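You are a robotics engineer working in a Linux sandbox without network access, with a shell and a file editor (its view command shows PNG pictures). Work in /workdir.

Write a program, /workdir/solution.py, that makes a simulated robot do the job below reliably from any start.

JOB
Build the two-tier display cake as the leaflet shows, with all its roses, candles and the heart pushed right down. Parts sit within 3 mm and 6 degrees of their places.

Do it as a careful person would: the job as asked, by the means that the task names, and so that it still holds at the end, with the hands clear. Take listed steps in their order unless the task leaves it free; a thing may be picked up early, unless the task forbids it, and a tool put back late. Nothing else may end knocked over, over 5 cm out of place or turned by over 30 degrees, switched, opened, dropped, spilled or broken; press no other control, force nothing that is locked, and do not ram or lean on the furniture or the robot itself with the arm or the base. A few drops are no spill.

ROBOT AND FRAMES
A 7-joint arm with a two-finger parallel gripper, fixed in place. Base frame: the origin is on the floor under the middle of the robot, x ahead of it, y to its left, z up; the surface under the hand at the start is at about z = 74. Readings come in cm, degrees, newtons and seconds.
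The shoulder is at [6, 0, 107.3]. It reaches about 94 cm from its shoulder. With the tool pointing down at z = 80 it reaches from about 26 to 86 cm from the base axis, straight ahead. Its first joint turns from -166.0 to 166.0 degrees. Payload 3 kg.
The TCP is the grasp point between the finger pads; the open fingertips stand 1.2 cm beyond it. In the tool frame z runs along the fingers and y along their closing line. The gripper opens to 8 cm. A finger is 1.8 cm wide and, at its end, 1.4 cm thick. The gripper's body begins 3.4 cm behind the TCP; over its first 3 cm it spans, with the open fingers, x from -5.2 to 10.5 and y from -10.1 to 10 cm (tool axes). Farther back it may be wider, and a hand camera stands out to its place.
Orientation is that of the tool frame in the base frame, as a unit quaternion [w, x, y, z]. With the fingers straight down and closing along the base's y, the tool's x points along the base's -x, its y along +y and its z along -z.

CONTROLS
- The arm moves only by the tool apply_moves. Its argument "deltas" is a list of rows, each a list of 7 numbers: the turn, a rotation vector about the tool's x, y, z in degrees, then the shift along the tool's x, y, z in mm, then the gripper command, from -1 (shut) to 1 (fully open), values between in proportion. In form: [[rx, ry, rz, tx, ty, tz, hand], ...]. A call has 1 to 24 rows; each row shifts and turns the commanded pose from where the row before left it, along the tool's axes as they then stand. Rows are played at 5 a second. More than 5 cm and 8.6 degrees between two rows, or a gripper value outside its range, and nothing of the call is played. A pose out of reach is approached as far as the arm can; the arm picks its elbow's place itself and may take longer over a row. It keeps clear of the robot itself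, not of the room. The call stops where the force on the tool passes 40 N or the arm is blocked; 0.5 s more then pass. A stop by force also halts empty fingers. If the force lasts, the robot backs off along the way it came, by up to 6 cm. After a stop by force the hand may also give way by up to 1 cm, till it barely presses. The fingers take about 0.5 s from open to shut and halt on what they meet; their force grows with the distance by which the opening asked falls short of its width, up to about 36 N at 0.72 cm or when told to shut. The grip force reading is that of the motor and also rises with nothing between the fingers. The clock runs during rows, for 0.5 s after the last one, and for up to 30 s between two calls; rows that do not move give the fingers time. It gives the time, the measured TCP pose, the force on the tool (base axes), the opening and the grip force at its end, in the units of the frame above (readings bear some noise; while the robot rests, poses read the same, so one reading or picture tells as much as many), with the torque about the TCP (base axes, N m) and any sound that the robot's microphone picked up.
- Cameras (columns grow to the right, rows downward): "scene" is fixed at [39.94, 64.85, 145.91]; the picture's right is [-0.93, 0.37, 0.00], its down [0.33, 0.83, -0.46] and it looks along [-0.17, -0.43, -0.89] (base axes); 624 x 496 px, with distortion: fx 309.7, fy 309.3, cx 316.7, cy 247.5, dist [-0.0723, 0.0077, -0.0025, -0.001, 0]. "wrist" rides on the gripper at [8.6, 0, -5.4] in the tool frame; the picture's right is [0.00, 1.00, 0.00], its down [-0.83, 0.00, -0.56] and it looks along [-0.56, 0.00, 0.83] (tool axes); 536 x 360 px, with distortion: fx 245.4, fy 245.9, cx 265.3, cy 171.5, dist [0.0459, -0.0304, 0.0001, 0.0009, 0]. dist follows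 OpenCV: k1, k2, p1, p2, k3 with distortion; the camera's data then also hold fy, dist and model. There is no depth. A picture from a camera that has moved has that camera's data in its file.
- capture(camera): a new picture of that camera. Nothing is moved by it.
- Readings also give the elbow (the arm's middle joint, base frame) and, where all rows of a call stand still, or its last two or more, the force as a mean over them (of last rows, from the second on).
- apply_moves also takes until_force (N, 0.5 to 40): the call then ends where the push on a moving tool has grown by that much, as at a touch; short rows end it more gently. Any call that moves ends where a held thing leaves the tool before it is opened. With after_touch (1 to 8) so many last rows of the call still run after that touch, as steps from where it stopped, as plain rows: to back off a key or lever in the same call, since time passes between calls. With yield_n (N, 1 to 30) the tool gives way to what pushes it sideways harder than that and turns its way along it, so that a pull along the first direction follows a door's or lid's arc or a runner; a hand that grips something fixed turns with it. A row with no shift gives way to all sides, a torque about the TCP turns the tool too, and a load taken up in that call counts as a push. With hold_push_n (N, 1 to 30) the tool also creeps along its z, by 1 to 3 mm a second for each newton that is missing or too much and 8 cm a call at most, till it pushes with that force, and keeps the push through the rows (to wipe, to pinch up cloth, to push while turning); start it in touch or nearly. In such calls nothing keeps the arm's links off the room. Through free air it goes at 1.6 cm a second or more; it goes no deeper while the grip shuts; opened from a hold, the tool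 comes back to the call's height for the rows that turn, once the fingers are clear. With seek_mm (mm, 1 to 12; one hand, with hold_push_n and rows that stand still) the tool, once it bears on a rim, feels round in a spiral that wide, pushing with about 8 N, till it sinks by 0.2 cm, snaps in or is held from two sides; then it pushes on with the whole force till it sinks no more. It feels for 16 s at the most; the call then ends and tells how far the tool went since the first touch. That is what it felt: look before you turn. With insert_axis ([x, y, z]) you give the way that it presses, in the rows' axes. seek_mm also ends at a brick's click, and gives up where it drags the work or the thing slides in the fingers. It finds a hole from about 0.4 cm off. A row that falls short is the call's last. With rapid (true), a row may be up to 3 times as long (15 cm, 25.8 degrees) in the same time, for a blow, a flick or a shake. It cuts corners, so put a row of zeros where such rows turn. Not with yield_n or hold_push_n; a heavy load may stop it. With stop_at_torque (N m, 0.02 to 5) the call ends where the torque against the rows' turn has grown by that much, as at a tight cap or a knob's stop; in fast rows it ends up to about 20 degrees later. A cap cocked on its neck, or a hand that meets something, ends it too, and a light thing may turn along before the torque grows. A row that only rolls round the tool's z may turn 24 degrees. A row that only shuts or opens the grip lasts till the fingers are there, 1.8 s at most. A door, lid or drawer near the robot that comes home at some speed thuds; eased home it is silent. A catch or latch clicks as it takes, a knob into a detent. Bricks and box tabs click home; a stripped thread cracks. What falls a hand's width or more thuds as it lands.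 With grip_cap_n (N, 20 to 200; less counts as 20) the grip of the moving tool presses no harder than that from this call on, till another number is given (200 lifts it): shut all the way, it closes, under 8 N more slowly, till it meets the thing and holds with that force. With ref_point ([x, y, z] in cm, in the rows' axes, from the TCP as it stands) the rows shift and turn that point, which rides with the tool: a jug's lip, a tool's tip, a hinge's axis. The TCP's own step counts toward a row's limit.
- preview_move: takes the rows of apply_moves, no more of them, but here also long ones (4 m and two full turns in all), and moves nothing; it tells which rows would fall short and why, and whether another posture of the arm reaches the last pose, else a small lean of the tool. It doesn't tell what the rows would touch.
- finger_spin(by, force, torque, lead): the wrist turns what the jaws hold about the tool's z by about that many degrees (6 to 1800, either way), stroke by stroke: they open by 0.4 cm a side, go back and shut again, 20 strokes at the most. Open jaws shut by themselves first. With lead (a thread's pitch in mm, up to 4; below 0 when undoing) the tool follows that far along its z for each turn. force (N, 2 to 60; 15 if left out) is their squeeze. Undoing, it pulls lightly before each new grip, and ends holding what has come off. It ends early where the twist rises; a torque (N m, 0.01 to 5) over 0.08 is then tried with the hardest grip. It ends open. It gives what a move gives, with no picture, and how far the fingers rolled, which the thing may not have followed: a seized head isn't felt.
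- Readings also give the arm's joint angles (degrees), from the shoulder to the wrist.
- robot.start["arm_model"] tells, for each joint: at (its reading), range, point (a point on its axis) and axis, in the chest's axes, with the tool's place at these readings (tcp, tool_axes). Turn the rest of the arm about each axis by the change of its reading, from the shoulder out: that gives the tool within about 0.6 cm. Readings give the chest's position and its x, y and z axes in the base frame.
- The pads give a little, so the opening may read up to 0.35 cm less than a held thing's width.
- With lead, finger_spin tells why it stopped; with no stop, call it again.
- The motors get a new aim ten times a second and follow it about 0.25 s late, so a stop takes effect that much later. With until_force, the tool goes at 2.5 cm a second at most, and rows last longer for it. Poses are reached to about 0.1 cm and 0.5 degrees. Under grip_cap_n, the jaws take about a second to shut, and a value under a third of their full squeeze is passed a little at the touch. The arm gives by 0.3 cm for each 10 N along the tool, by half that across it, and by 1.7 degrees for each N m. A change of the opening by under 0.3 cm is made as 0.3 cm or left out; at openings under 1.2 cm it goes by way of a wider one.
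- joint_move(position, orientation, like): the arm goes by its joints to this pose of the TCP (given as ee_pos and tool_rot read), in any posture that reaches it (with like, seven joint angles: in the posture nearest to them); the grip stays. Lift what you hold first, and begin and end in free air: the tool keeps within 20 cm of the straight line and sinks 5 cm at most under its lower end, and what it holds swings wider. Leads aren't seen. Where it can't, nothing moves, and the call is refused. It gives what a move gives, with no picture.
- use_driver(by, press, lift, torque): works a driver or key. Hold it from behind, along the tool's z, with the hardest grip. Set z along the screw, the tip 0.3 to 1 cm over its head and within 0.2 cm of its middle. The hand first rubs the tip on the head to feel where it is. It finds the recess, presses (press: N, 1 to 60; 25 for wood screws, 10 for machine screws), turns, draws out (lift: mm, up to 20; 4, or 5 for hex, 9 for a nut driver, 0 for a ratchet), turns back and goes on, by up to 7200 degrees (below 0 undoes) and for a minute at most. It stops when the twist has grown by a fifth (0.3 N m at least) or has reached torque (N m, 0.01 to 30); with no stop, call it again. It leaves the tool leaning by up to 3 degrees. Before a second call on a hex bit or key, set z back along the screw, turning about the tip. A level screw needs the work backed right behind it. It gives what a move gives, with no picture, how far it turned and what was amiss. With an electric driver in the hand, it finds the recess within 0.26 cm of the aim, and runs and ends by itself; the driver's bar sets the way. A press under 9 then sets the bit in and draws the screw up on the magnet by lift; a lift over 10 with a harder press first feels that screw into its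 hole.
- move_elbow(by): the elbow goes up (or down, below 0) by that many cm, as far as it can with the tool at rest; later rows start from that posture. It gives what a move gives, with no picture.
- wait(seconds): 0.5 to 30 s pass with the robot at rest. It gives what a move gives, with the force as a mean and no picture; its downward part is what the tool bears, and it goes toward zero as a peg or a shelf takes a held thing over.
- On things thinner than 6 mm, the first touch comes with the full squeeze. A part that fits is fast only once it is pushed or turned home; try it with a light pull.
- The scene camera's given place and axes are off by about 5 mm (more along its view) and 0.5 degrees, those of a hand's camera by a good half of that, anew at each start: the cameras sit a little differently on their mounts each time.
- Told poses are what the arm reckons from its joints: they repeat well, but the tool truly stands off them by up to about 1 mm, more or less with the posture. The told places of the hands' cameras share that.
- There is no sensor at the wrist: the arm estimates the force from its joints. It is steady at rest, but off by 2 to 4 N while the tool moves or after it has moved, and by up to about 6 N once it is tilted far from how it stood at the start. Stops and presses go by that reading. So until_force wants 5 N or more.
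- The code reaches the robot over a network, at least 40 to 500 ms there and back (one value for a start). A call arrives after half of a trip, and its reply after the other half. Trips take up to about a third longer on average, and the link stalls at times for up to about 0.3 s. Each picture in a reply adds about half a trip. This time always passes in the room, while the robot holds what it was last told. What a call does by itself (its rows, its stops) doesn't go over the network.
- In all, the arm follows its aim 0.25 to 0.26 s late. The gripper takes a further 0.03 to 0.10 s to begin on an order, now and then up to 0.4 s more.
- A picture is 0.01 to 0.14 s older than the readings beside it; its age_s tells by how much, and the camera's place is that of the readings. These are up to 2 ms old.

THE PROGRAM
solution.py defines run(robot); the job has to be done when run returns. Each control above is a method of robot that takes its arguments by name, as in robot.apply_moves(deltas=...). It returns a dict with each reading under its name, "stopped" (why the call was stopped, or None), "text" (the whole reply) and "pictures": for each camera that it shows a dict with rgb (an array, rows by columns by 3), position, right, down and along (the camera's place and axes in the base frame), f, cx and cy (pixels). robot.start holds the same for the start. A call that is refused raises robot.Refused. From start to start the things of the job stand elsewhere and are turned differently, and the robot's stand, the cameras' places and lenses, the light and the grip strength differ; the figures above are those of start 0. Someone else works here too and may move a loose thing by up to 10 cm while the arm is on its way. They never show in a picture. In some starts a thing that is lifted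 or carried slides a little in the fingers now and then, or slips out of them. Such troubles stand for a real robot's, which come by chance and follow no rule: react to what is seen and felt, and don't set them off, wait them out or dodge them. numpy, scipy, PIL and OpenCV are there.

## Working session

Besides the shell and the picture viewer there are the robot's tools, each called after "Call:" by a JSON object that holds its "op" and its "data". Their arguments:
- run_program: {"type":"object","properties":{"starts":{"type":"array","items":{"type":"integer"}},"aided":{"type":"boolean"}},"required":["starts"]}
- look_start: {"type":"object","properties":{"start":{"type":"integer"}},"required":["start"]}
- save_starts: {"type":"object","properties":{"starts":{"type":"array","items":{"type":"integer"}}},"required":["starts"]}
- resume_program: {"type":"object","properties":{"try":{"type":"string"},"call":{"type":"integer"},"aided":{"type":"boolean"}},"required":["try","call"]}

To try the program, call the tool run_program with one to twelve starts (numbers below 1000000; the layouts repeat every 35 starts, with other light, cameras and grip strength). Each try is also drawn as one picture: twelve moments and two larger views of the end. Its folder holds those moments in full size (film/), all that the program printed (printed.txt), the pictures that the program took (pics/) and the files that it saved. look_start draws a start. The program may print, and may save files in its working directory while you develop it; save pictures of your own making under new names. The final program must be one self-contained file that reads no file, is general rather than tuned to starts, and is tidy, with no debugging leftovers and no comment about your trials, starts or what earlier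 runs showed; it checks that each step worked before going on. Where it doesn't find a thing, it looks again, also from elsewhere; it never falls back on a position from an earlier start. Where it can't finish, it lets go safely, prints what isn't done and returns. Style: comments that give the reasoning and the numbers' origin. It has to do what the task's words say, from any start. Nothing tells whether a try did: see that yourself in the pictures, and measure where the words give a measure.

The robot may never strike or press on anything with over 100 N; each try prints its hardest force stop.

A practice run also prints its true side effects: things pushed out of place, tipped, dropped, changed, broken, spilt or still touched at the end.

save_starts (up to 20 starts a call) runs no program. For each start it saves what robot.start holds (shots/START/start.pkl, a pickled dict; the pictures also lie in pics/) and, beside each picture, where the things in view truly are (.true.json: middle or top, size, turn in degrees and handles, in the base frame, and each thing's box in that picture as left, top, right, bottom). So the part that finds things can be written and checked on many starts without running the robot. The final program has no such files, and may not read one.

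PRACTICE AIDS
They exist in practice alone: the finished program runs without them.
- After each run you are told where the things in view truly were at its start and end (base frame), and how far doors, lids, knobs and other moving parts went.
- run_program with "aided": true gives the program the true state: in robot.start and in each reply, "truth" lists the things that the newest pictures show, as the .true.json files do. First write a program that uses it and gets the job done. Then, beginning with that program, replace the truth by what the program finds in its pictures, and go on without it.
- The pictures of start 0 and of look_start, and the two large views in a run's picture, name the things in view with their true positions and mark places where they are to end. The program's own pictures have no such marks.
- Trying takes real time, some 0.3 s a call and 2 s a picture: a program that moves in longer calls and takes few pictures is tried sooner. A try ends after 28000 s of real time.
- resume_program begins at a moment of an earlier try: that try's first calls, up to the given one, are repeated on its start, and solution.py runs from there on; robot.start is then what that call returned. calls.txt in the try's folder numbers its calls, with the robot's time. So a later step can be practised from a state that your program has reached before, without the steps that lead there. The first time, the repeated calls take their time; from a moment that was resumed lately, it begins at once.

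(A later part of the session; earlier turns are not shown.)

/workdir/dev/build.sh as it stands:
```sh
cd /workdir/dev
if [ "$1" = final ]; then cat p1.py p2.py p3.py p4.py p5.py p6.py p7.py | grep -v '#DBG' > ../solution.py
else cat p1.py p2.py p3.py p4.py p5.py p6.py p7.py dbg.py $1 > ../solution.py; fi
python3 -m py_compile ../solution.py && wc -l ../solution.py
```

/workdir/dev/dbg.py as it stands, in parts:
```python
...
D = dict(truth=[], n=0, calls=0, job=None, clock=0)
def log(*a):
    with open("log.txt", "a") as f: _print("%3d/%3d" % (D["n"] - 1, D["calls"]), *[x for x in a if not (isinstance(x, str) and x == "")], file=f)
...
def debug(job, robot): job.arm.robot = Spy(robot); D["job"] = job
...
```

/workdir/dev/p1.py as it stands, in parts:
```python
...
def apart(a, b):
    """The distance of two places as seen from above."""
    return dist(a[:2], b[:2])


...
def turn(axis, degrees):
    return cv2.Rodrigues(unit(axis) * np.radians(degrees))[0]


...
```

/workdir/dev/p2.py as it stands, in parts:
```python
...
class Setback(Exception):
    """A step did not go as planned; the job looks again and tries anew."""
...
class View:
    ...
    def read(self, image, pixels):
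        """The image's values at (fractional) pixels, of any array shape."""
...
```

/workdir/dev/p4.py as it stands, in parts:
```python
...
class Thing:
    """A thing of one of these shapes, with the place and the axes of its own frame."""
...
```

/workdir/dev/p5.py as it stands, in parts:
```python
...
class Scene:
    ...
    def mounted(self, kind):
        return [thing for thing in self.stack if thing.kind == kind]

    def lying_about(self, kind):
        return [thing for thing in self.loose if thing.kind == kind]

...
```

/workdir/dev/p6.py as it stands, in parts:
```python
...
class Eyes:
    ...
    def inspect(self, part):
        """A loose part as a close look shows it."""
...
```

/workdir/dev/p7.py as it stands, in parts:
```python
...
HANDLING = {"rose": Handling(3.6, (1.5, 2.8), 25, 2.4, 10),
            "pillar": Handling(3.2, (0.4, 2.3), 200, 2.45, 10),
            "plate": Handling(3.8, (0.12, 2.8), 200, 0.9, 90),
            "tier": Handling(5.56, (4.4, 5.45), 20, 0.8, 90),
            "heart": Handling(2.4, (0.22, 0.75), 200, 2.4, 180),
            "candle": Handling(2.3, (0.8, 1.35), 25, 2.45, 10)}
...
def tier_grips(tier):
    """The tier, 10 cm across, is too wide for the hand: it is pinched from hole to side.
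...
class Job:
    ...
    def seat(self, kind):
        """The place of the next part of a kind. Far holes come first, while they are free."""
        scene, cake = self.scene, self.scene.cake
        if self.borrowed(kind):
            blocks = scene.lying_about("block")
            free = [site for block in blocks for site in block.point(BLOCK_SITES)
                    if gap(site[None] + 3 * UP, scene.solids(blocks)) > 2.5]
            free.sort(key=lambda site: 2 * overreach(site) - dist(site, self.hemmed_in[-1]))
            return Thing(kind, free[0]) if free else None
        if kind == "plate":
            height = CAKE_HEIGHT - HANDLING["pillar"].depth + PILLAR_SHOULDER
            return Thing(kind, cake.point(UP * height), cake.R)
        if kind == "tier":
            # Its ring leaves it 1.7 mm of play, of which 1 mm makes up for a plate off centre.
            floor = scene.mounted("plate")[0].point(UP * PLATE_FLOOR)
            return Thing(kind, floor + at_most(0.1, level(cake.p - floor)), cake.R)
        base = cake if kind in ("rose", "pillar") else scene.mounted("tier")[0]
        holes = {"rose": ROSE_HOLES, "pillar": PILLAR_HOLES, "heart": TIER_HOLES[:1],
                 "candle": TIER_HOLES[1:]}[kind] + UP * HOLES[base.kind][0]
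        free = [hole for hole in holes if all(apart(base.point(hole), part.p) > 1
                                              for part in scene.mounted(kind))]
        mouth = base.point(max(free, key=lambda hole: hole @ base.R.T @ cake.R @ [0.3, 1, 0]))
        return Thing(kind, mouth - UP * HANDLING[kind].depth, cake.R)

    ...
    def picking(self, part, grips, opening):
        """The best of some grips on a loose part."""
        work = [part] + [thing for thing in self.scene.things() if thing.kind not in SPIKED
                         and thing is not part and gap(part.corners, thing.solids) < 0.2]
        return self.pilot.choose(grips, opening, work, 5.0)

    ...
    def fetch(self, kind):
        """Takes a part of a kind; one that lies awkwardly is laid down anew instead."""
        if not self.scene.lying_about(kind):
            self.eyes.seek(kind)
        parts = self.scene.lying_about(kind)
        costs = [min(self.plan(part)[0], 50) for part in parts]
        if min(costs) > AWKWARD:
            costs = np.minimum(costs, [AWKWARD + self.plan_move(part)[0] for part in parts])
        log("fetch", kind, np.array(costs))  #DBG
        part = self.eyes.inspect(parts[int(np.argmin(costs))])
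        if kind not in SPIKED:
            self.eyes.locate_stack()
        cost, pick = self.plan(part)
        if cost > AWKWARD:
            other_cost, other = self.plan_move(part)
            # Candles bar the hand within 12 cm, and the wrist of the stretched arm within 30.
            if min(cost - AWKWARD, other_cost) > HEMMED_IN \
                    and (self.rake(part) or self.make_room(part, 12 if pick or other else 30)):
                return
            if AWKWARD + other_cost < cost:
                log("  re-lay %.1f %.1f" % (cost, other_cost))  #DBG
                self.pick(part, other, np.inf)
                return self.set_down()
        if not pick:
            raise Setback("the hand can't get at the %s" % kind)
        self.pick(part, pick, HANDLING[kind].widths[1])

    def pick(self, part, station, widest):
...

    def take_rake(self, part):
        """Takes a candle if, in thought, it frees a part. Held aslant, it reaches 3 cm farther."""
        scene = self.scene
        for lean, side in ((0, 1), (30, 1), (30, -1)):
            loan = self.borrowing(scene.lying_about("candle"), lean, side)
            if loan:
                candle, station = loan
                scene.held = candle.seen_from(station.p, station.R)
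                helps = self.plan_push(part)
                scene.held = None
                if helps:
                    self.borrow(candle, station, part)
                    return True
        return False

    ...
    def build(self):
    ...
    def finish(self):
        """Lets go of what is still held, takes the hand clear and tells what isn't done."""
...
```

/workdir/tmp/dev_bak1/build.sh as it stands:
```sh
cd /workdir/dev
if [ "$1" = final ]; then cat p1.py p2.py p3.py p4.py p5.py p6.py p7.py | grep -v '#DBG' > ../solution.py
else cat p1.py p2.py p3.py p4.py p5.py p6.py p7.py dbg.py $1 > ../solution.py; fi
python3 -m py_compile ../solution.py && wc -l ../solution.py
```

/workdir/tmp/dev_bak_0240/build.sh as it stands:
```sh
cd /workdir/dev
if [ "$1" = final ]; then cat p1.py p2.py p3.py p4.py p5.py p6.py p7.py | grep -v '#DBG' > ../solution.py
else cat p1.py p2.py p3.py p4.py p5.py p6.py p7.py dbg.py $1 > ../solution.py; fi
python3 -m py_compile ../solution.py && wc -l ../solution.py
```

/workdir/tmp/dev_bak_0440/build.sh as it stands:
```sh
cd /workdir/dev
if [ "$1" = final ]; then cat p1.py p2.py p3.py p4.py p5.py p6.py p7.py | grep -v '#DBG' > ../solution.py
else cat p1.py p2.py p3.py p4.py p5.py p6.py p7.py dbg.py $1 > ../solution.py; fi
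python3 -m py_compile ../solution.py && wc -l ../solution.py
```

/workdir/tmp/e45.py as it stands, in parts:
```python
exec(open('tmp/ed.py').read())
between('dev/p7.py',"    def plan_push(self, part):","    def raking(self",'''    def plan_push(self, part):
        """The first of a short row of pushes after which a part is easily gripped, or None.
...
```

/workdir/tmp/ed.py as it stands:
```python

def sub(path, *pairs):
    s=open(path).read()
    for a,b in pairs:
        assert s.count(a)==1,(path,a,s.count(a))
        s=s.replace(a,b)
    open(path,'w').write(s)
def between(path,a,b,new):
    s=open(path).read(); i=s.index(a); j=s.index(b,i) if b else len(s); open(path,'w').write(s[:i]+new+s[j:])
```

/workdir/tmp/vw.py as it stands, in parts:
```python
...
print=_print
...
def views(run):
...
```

```bash
cd /workdir; cat > tmp/e46.py <<'EOF'
exec(open('tmp/ed.py').read())
sub('dev/p7.py',
("""        if kind == "tier":
            # Its ring leaves it 1.7 mm of play, of which 1 mm makes up for a plate off centre.
""","""        if kind == "tier":
            if not scene.mounted("plate"):
                return None
            # Its ring leaves it 1.7 mm of play, of which 1 mm makes up for a plate off centre.
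"""),
("""        if not pick:
            raise Setback("the hand can't get at the %s" % kind)
        self.pick(part, pick, HANDLING[kind].widths[1])
""","""        if pick:
            self.pick(part, pick, HANDLING[kind].widths[1])
        elif kind == "tier" or not self.lift_tier(part):
            raise Setback("the hand can't get at the %s" % kind)
"""),
("""    def take_rake(self, part):
""","""    def lift_tier(self, part):
        \"\"\"Takes the loose tier away from a part. With no seat yet, it is laid down in the open.\"\"\"
        handling = HANDLING["tier"]
        for tier in self.scene.lying_about("tier"):
            if apart(tier.p, part.middle) < 16:
                tier = self.eyes.inspect(tier)
                station = self.picking(tier, tier_grips(tier), handling.opening)
                log("  lift tier", station and station.cost)  #DBG
                if station:
                    self.pick(tier, station, handling.widths[1])
                    return True
        return False

    def take_rake(self, part):
"""),
("""        log("fetch", kind, np.array(costs))  #DBG
        part = self.eyes.inspect(parts[int(np.argmin(costs))])
""","""        log("fetch", kind, np.array(costs))  #DBG
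        # Of parts that are all out of reach, each setback gives another one its turn.
        number = int(np.argmin(costs)) if min(costs) < 50 else self.failures % len(parts)
        part = self.eyes.inspect(parts[number])
"""))
EOF
python3 tmp/e46.py; sed -n 1,30p dev/x13.py
```

```text
def _run(robot):
    job = Job(robot); debug(job, robot); sc, ey = job.scene, job.eyes
    V = [None]
    array = np.array; r = {'fixtures': [('leaflet', array([64.55438, 68.14022, 74.00515]), array([[ 7.12273e-01,  6.32277e-01,  3.04782e-01],
       [-7.01902e-01,  6.41381e-01,  3.09781e-01],
       [ 3.85703e-04, -4.34576e-01,  9.00635e-01]]))], 'stack': [('cake', array([50.62692, 53.3821 , 74.     ]), array([[ 0.70013,  0.71402,  0.     ],
       [-0.71402,  0.70013,  0.     ],
       [ 0.     ,  0.     ,  1.     ]])), ('rose', array([56.20342, 58.85008, 79.8    ]), array([[-9.10416e-01,  4.13693e-01, -2.68703e-17],
       [-4.13693e-01, -9.10416e-01, -1.53295e-17],
       [ 3.11923e-17,  3.21784e-18,  1.00000e+00]])), ('rose', array([56.0949, 47.8056, 79.8   ]), array([[ 7.00125e-01,  7.14020e-01, -8.31349e-18],
       [-7.14020e-01,  7.00125e-01,  2.17319e-17],
       [-3.92001e-17,  8.97371e-18,  1.00000e+00]])), ('rose', array([45.15894, 58.9586 , 79.8    ]), array([[ 9.97003e-01, -7.73637e-02, -5.95396e-18],
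       [ 7.73637e-02,  9.97003e-01, -3.24605e-17],
       [-9.04551e-18, -3.16736e-17,  1.00000e+00]])), ('rose', array([45.05042, 47.91412, 79.8    ]), array([[-9.02112e-01, -4.31503e-01,  1.45233e-17],
       [ 4.31503e-01, -9.02112e-01, -3.13238e-17],
       [-2.65417e-17,  2.22197e-17,  1.00000e+00]])), ('pillar', array([56.83662, 53.32109, 79.75   ]), array([[-7.14020e-01,  7.00125e-01,  3.09279e-17],
       [-7.00125e-01, -7.14020e-01,  2.33626e-16],
       [-1.75376e-16, -1.15918e-16,  1.00000e+00]])), ('pillar', array([50.68793, 59.5918 , 79.75   ]), array([[ 2.68297e-01, -9.63336e-01, -1.12227e-17],
       [ 9.63336e-01,  2.68297e-01,  2.68539e-16],
       [ 2.51051e-16,  1.22429e-16,  1.00000e+00]])), ('pillar', array([50.5659, 47.1724, 79.75  ]), array([[-9.10416e-01,  4.13693e-01, -1.23139e-17],
       [-4.13693e-01, -9.10416e-01,  8.84447e-18],
       [ 9.84260e-18,  5.01204e-17,  1.00000e+00]])), ('pillar', array([44.41722, 53.44312, 79.75   ]), array([[ 2.68297e-01, -9.63336e-01,  5.49082e-17],
       [ 9.63336e-01,  2.68297e-01,  4.83170e-17],
       [ 7.53277e-17, -5.95884e-17,  1.00000e+00]])), ('plate', array([50.67405, 53.45027, 87.23   ]), array([[ 7.00125e-01,  7.14020e-01, -2.37321e-16],
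       [-7.14020e-01,  7.00125e-01, -1.10503e-16],
       [-1.19896e-16, -2.03635e-16,  1.00000e+00]])), ('tier', array([50.64939, 53.34694, 87.63   ]), array([[ 0.71862, -0.6954 ,  0.     ],
       [ 0.6954 ,  0.71862,  0.     ],
       [ 0.     ,  0.     ,  1.     ]]))], 'loose': [('block', array([61.07767, 31.3566 , 73.98858]), array([[ 7.99134e-01, -6.01152e-01,  9.20613e-04],
       [ 6.01151e-01,  7.99134e-01,  1.73019e-03],
       [-1.77580e-03, -8.29226e-04,  9.99998e-01]])), ('candle', array([62.12313, 38.58496, 74.59282]), array([[ 1.00000e+00, -3.36189e-04, -8.57222e-04],
```

```bash
cd /workdir; cat > tmp/mkres.py <<'EOF'
import sys; A=sys.argv[1:]; sys.argv=['x']
exec(open('tmp/vw.py').read().split("if __name__")[0])
import base64
r=views(A[0])[int(A[1])].r; keep_={k:r[k] for k in ('fixtures','stack','loose','held','walls','mount','gains')}
L=lambda x: x.tolist() if isinstance(x,np.ndarray) else {k:L(v) for k,v in x.items()} if isinstance(x,dict) else [L(v) for v in x] if isinstance(x,(list,tuple)) else float(x) if isinstance(x,np.floating) else x
open('dev/xr.py','w').write('''
def _run(robot):
    job = Job(robot); debug(job, robot); sc, ey = job.scene, job.eyes
    r = %r
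    T = lambda t: Thing(t[0], np.array(t[1]), np.array(t[2]))
    for g in ('fixtures', 'stack', 'loose'): setattr(sc, g, [T(t) for t in r[g]])
    for w in r['walls']:
        C = Box if 'axes' in w else Can; o = C.__new__(C); o.__dict__ = {k: np.array(v) if isinstance(v, list) else v for k, v in w.items()}; sc.walls.append(o)
    ey.side_walls = sc.walls[1:]; ey.mount, ey.gains = np.array(r['mount']), np.array(r['gains']); sc.held = T(r['held'][0]) if r['held'] else None
    job.arm.opening = 0.0 if sc.held else job.arm.width; job.calibrated = job.surveyed = True
    job.build(); job.finish()
''' % L(keep_))
print('call',r['call'],'held',r['held'] and r['held'][0][0])
EOF
bash dev/build.sh; OMP_NUM_THREADS=1 python3 tmp/mkres.py 072_start147 55; bash dev/build.sh xr.py; grep -n "^ *28[2-5]" runs/072_start147/calls.txt | cut -c1-80; grep "^ 5[56]/" runs/072_start147/log.txt | cut -c1-100
```

```text
2832 ../solution.py
call 283 held []
2843 ../solution.py
282:282 560.5 s apply_moves
283:283 562.7 s joint_move
284:284 564.9 s joint_move
285:285 566.1 s apply_moves
 55/283   confirm candle 0.99/0.69/92 [0.06 0.05 0.  ] e[0.01 0.03 0.04] t0/0
 55/283 fetch pillar [50. 50.]
 56/288   ends ['0.66', '0.22']
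 56/288   confirm pillar 1.00/0.61/132 [-0. -0. -0.] e[ 0.04  0.06 -0.01] t90/90 y-0.1
 56/288   push plan 5 722 [-14.51   2.8    1.09]
```

```bash
cd /workdir; grep -c . runs/072_start147/calls.txt; grep -c capture runs/072_start147/calls.txt; grep capture runs/072_start147/calls.txt | sed -n '56,58p;88,90p' ; tail -1 runs/072_start147/log.txt | cut -c1-60
```

```text
1014
250
271 539.5 s capture
281 557.8 s capture
286 566.2 s capture
415 918.0 s capture
425 936.2 s capture
430 943.6 s capture
245/1018 survey missing {} [('tier', -17, 12, 3), ('plate', 
```

```bash
cd /workdir; bash dev/build.sh; OMP_NUM_THREADS=1 python3 tmp/mkres.py 072_start147 76; bash dev/build.sh xr.py; grep capture runs/072_start147/calls.txt | sed -n '78p'
```

```text
2832 ../solution.py
call 371 held []
2843 ../solution.py
369 807.1 s capture
```

Call:
{"op": "resume_program", "data": {"try": "072_start147", "call": 369, "aided": true}}

```text
start 147: the program ran to its end; ended at 2187 s after 684 calls; force stops 0; side effects: none; picture: runs/073_start147/film.png
truly, at the start (base frame, cm): cake pillar middle [49.1, 76.2, 75.1], turned 40.0 degrees; sugar rose middle [66.2, 19.8, 76.7], turned -23.0 degrees; cake pillar middle [25.8, 28.9, 75.1], turned 102.0 degrees; sugar rose middle [71.0, 17.8, 76.7], turned -23.0 degrees; cake pillar middle [37.9, 37.9, 75.1], turned -130.0 degrees; sugar rose middle [75.8, 15.8, 76.7], turned -23.0 degrees; cake pillar middle [61.3, 58.4, 75.1], turned -41.0 degrees; sugar rose middle [68.2, 24.6, 76.7], turned -23.0 degrees; separator plate middle [31.3, 70.0, 77.6], turned -38.0 degrees; top tier middle [50.6, 63.0, 76.7], turned -45.0 degrees; heart topper middle [53.3, 13.2, 74.6], turned -179.0 degrees; cake candle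 middle [73.0, 22.6, 78.9], turned -23.0 degrees; cake candle middle [77.8, 20.6, 78.9], turned -23.0 degrees; cake candle middle [70.2, 29.4, 78.9], turned -23.0 degrees; cake candle middle [75.0, 27.4, 78.9], turned -23.0 degrees; display cake middle [54.2, 42.9, 78.1], turned -45.0 degrees
truly, at the end (base frame, cm): cake pillar middle [54.2, 36.6, 83.9], turned -118.0 degrees; sugar rose middle [59.7, 48.4, 81.9], turned -19.0 degrees; sugar rose middle [59.7, 37.4, 81.9], turned -9.0 degrees; cake pillar middle [54.2, 49.1, 83.9], turned 34.0 degrees; sugar rose middle [48.7, 48.4, 81.9], turned 143.0 degrees; cake pillar middle [48.0, 42.8, 83.9], turned -68.0 degrees; sugar rose middle [48.7, 37.3, 81.9], turned -7.0 degrees; separator plate middle [54.2, 42.9, 87.8], turned 135.0 degrees; top tier middle [54.1, 42.8, 90.3], turned 135.0 degrees; heart topper middle [54.2, 42.8, 95.5], turned 136.0 degrees; cake candle middle [54.1, 46.2, 95.0], turned 22.0 degrees; cake candle middle [50.7, 42.9, 95.0], turned -28.0 degrees; cake candle middle [54.2, 39.4, 95.0], turned -77.0 degrees; cake candle middle [57.6, 42.8, 95.0], turned 92.0 degrees; display cake middle [54.2, 42.9, 78.1], turned -45.0 degrees; pillar block middle [30.5, 53.8, 75.5], turned -45.0 degrees
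The cake is built. | 1x the pillar is not where it was. | 1x the arm was stopped: stopped in row 6: t
VERDICT ro4 0.06 t0 | pi3 0.06 t0 | pl1 0.04 t0 y-0 | ti1 0.13 t0 y-0 | he1 0.06 t0 y1 | ca4 0.12 t0
```

```bash
cd /workdir; grep "SETBACK\|fetch pillar\|fetch tier\|raked\|push plan\|make room\|re-lay\|set down\|lift tier\|hunt tier" runs/073_start147/log.txt | cut -c1-150 | head -50
```

```text
 -1/  0 fetch pillar [50. 50.]
  0/  5   push plan 5 34 [-49.6    9.94   1.04]
  2/ 23   push plan 5 34 [-49.6    9.94   1.04]
  7/ 40   raked 2.5 cm (array([ 0.17, -0.08, -0.01]), -3, array([-34.99,  23.29,   1.02]))
  7/ 40   push plan 5 66 [-27.24  15.43   1.02]
 12/ 56   raked 8.0 cm (array([-0.26,  0.05,  0.01]), 0, array([-41.14,  19.43,   1.03]))
 12/ 56   push plan 2 36 [-51.32  13.06   1.03]
 17/ 71   raked 6.0 cm (array([-0.32,  0.04,  0.01]), 0, array([-45.64,  16.58,   1.04]))
 17/ 71   push plan 3 12 [-51.33   5.25   1.04]
 22/ 84   raked 4.0 cm (array([ 1.58, -0.6 ,  0.01]), -29, array([-43.09,  18.24,   1.05]))
 22/ 84   push plan 2 39 [-51.5   12.83   1.05]
 27/ 98   raked 8.0 cm (array([-0.04, -0.03,  0.02]), 0, array([-48.98,  14.41,   1.07]))
 27/ 98   push plan 3 14 [-50.11   8.36   1.07]
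 32/111   raked 4.0 cm (array([ 0.87, -0.35, -0.02]), -12, array([-47.13,  15.75,   1.05]))
 32/111   push plan 1 8 [-51.59  10.36   1.05]
 37/126   raked 8.0 cm (array([-0.08, -0.27, -0.16]), 3, array([-51.46,  10.11,   0.88]))
 40/146 fetch pillar [50.    6.21]
 45/179 fetch pillar [50.]
 46/186 SETBACK the pillar is not where it was
 49/195 fetch pillar [50.]
 50/197   push plan 4 33 [-16.24   2.07   1.09]
 52/216   push plan 4 33 [-16.24   2.07   1.09]
 57/234   raked 2.5 cm (array([-0.07, -0.1 , -0.01]), -2, array([-10.01,  13.36,   1.08]))
 57/234   push plan 5 16 [-21.47   2.2    1.08]
 62/250   raked 6.0 cm (array([ 0.12,  0.33, -0.05]), -3, array([-11.01,   9.31,   1.03]))
 62/250   push plan 4 5 [-15.21   0.12   1.03]
 67/263   raked 2.5 cm (array([-0.03,  0.06, -0.08]), 1, array([-10.5 ,   8.88,   0.94]))
 67/263   push plan 3 4 [-15.15   0.08   0.94]
 72/276   raked 4.0 cm (array([-0.1 ,  0.14,  0.08]), -1, array([-12.25,   6.63,   1.03]))
 72/276   push plan 2 2 [-15.09  -1.81   1.03]
 77/290   raked 6.0 cm (array([ 0.71,  0.08, -0.01]), -8, array([-13.44,   3.04,   1.02]))
 77/290   push plan 1 1 [-15.22  -1.05   1.02]
 82/304   raked 6.0 cm (array([0.11, 0.27, 0.06]), -5, array([-15.33,  -0.78,   1.08]))
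 85/327 fetch pillar [3.52]
 97/406 fetch tier [0.28]
101/428 SETBACK the arm was stopped: stopped in row 6: the held thing left the tool; the commanded pose is now the measured one
104/435 hunt tier [50.62 62.95 92.74] missing 0 [(array([49.21, 61.65, 76.94]), 'e[ 0.01 -0.05  0.04] t1/0 y45.0')]
104/435 fetch tier [0.27]
```

```bash
cd /workdir; cat runs/0[4-7]*/log.txt | grep -c " seated "; grep -h -B4 "does not sit" runs/0[4-7]*/log.txt | grep "seated\|SETBACK" | cut -c1-120 | tail -24; echo; grep -h -A4 "SETBACK dropped" runs/0[4-7]*/log.txt | grep seated | awk '{for(i=1;i<=NF;i++) if($i=="seated") {split($(i+1),a,"/"); if (a[1]<0.7) printf "%s ", a[1]}}'
```

```text
1653
 39/206   seated 0.37/0.03/86 [-0.09 -0.11  0.27] askew 4.6 | seat e[-0.09 -0.08  0.  ] t0/0
 40/209   seated 0.54/-0.01/177 [0.02 0.02 0.1 ] askew 1.0 | seat e[-0.09 -0.08  0.  ] t0/0
 41/211   seated 0.59/0.07/266 [ 0.04 -0.04  0.07] askew 1.8 | seat e[-0.09 -0.08  0.  ] t0/0
 42/214 SETBACK the pillar does not sit in its place

0.47 0.57 0.57 0.36 0.34 0.35 0.25 0.20 0.20 0.69 0.66 0.23 0.26 0.22 0.17 0.17 0.14 
```

```bash
cd /workdir; cat > dev/x18.py <<'EOF'
_rake, _lt = Job.rake, Job.lift_tier
def rake(self, part): return D.get('lifted') and _rake(self, part)
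def lift_tier(self, part):
    D['lifted'] = True; return _lt(self, part)
Job.rake, Job.lift_tier = rake, lift_tier
EOF
bash dev/build.sh x18.py
```

```text
2837 ../solution.py
```

Call:
{"op": "run_program", "data": {"starts": [147], "aided": true}}

```text
start 147: the program ran to its end; ended at 1194 s after 691 calls; force stops 0; side effects: none; picture: runs/074_start147/film.png
truly, at the start (base frame, cm): cake pillar middle [49.1, 76.2, 75.1], turned 40.0 degrees; sugar rose middle [66.2, 19.8, 76.7], turned -23.0 degrees; cake pillar middle [25.8, 28.9, 75.1], turned 102.0 degrees; sugar rose middle [71.0, 17.8, 76.7], turned -23.0 degrees; cake pillar middle [37.9, 37.9, 75.1], turned -130.0 degrees; sugar rose middle [75.8, 15.8, 76.7], turned -23.0 degrees; cake pillar middle [61.3, 58.4, 75.1], turned -41.0 degrees; sugar rose middle [68.2, 24.6, 76.7], turned -23.0 degrees; separator plate middle [31.3, 70.0, 77.6], turned -38.0 degrees; top tier middle [50.6, 63.0, 76.7], turned -45.0 degrees; heart topper middle [53.3, 13.2, 74.6], turned -179.0 degrees; cake candle middle [73.0, 22.6, 78.9], turned -23.0 degrees; cake candle middle [77.8, 20.6, 78.9], turned -23.0 degrees; cake candle middle [70.2, 29.4, 78.9], turned -23.0 degrees; cake candle middle [75.0, 27.4, 78.9], turned -23.0 degrees; display cake middle [54.2, 42.9, 78.1], turned -45.0 degrees
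truly, at the end (base frame, cm): cake pillar middle [54.2, 36.7, 83.9], turned 155.0 degrees; sugar rose middle [59.7, 48.4, 81.9], turned 13.0 degrees; sugar rose middle [59.7, 37.4, 81.9], turned 171.0 degrees; cake pillar middle [54.2, 49.1, 83.9], turned 24.0 degrees; sugar rose middle [48.6, 48.4, 81.9], turned -67.0 degrees; cake pillar middle [48.0, 42.9, 83.9], turned 110.0 degrees; sugar rose middle [48.7, 37.4, 81.9], turned 162.0 degrees; separator plate middle [54.3, 43.0, 87.8], turned -135.0 degrees; top tier middle [54.3, 42.9, 90.3], turned 135.0 degrees; heart topper middle [54.3, 42.9, 95.5], turned 135.0 degrees; cake candle middle [54.3, 46.3, 95.0], turned 92.0 degrees; cake candle middle [57.7, 42.9, 95.0], turned -118.0 degrees; cake candle middle [50.9, 42.9, 95.0], turned 163.0 degrees; cake candle middle [54.3, 39.4, 95.0], turned 23.0 degrees; display cake middle [54.2, 42.9, 78.1], turned -45.0 degrees; pillar block middle [30.5, 53.8, 75.5], turned -45.0 degrees
The cake is built.
VERDICT ro4 0.06 t0 | pi3 0.02 t0 | pl1 0.15 t0 y-0 | ti1 0.12 t0 y-0 | he1 0.11 t0 y-0 | ca4 0.15 t0
```

```bash
cd /workdir; grep "SETBACK\|fetch pillar\|fetch tier\|raked\|push plan\|make room\|re-lay\|set down\|lift tier\|hunt tier" runs/074_start147/log.txt | cut -c1-130 | head -40; bash dev/build.sh
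```

```text
 29/142 fetch pillar [50.    1.17 50.    0.37]
 34/174 fetch pillar [50.    1.86 50.  ]
 39/218 fetch pillar [50. 50.]
 40/222   make room []
 41/224   lift tier 0.2285849475079404
 43/243   set down [ -7.48 -28.01   3.27] tilt 0 cost 31.0
 46/251 hunt tier [29.03 28.41 77.27] missing 0 [(array([28.92, 28.57, 76.96]), 'e[ 0.02 -0.02  0.06] t1/0 y-1.7')]
 46/251 fetch pillar [11.96 50.  ]
 47/254   re-lay inf 3.0
 48/277   set down [-20.5  -20.41   1.19] tilt 90 cost 4.9
 51/285 fetch pillar [50.    2.31]
 56/315 fetch pillar [50.]
 57/322   push plan 1 1 [-12.96  15.55   1.09]
 59/340   push plan 1 1 [-12.96  15.55   1.09]
 64/356   raked 8.0 cm (array([-0.46,  0.39,  0.02]), 0, array([-13.57,  15.5 ,   1.11]))
 67/378 fetch pillar [3.4]
 78/444 fetch tier [0.16]
2832 ../solution.py
```

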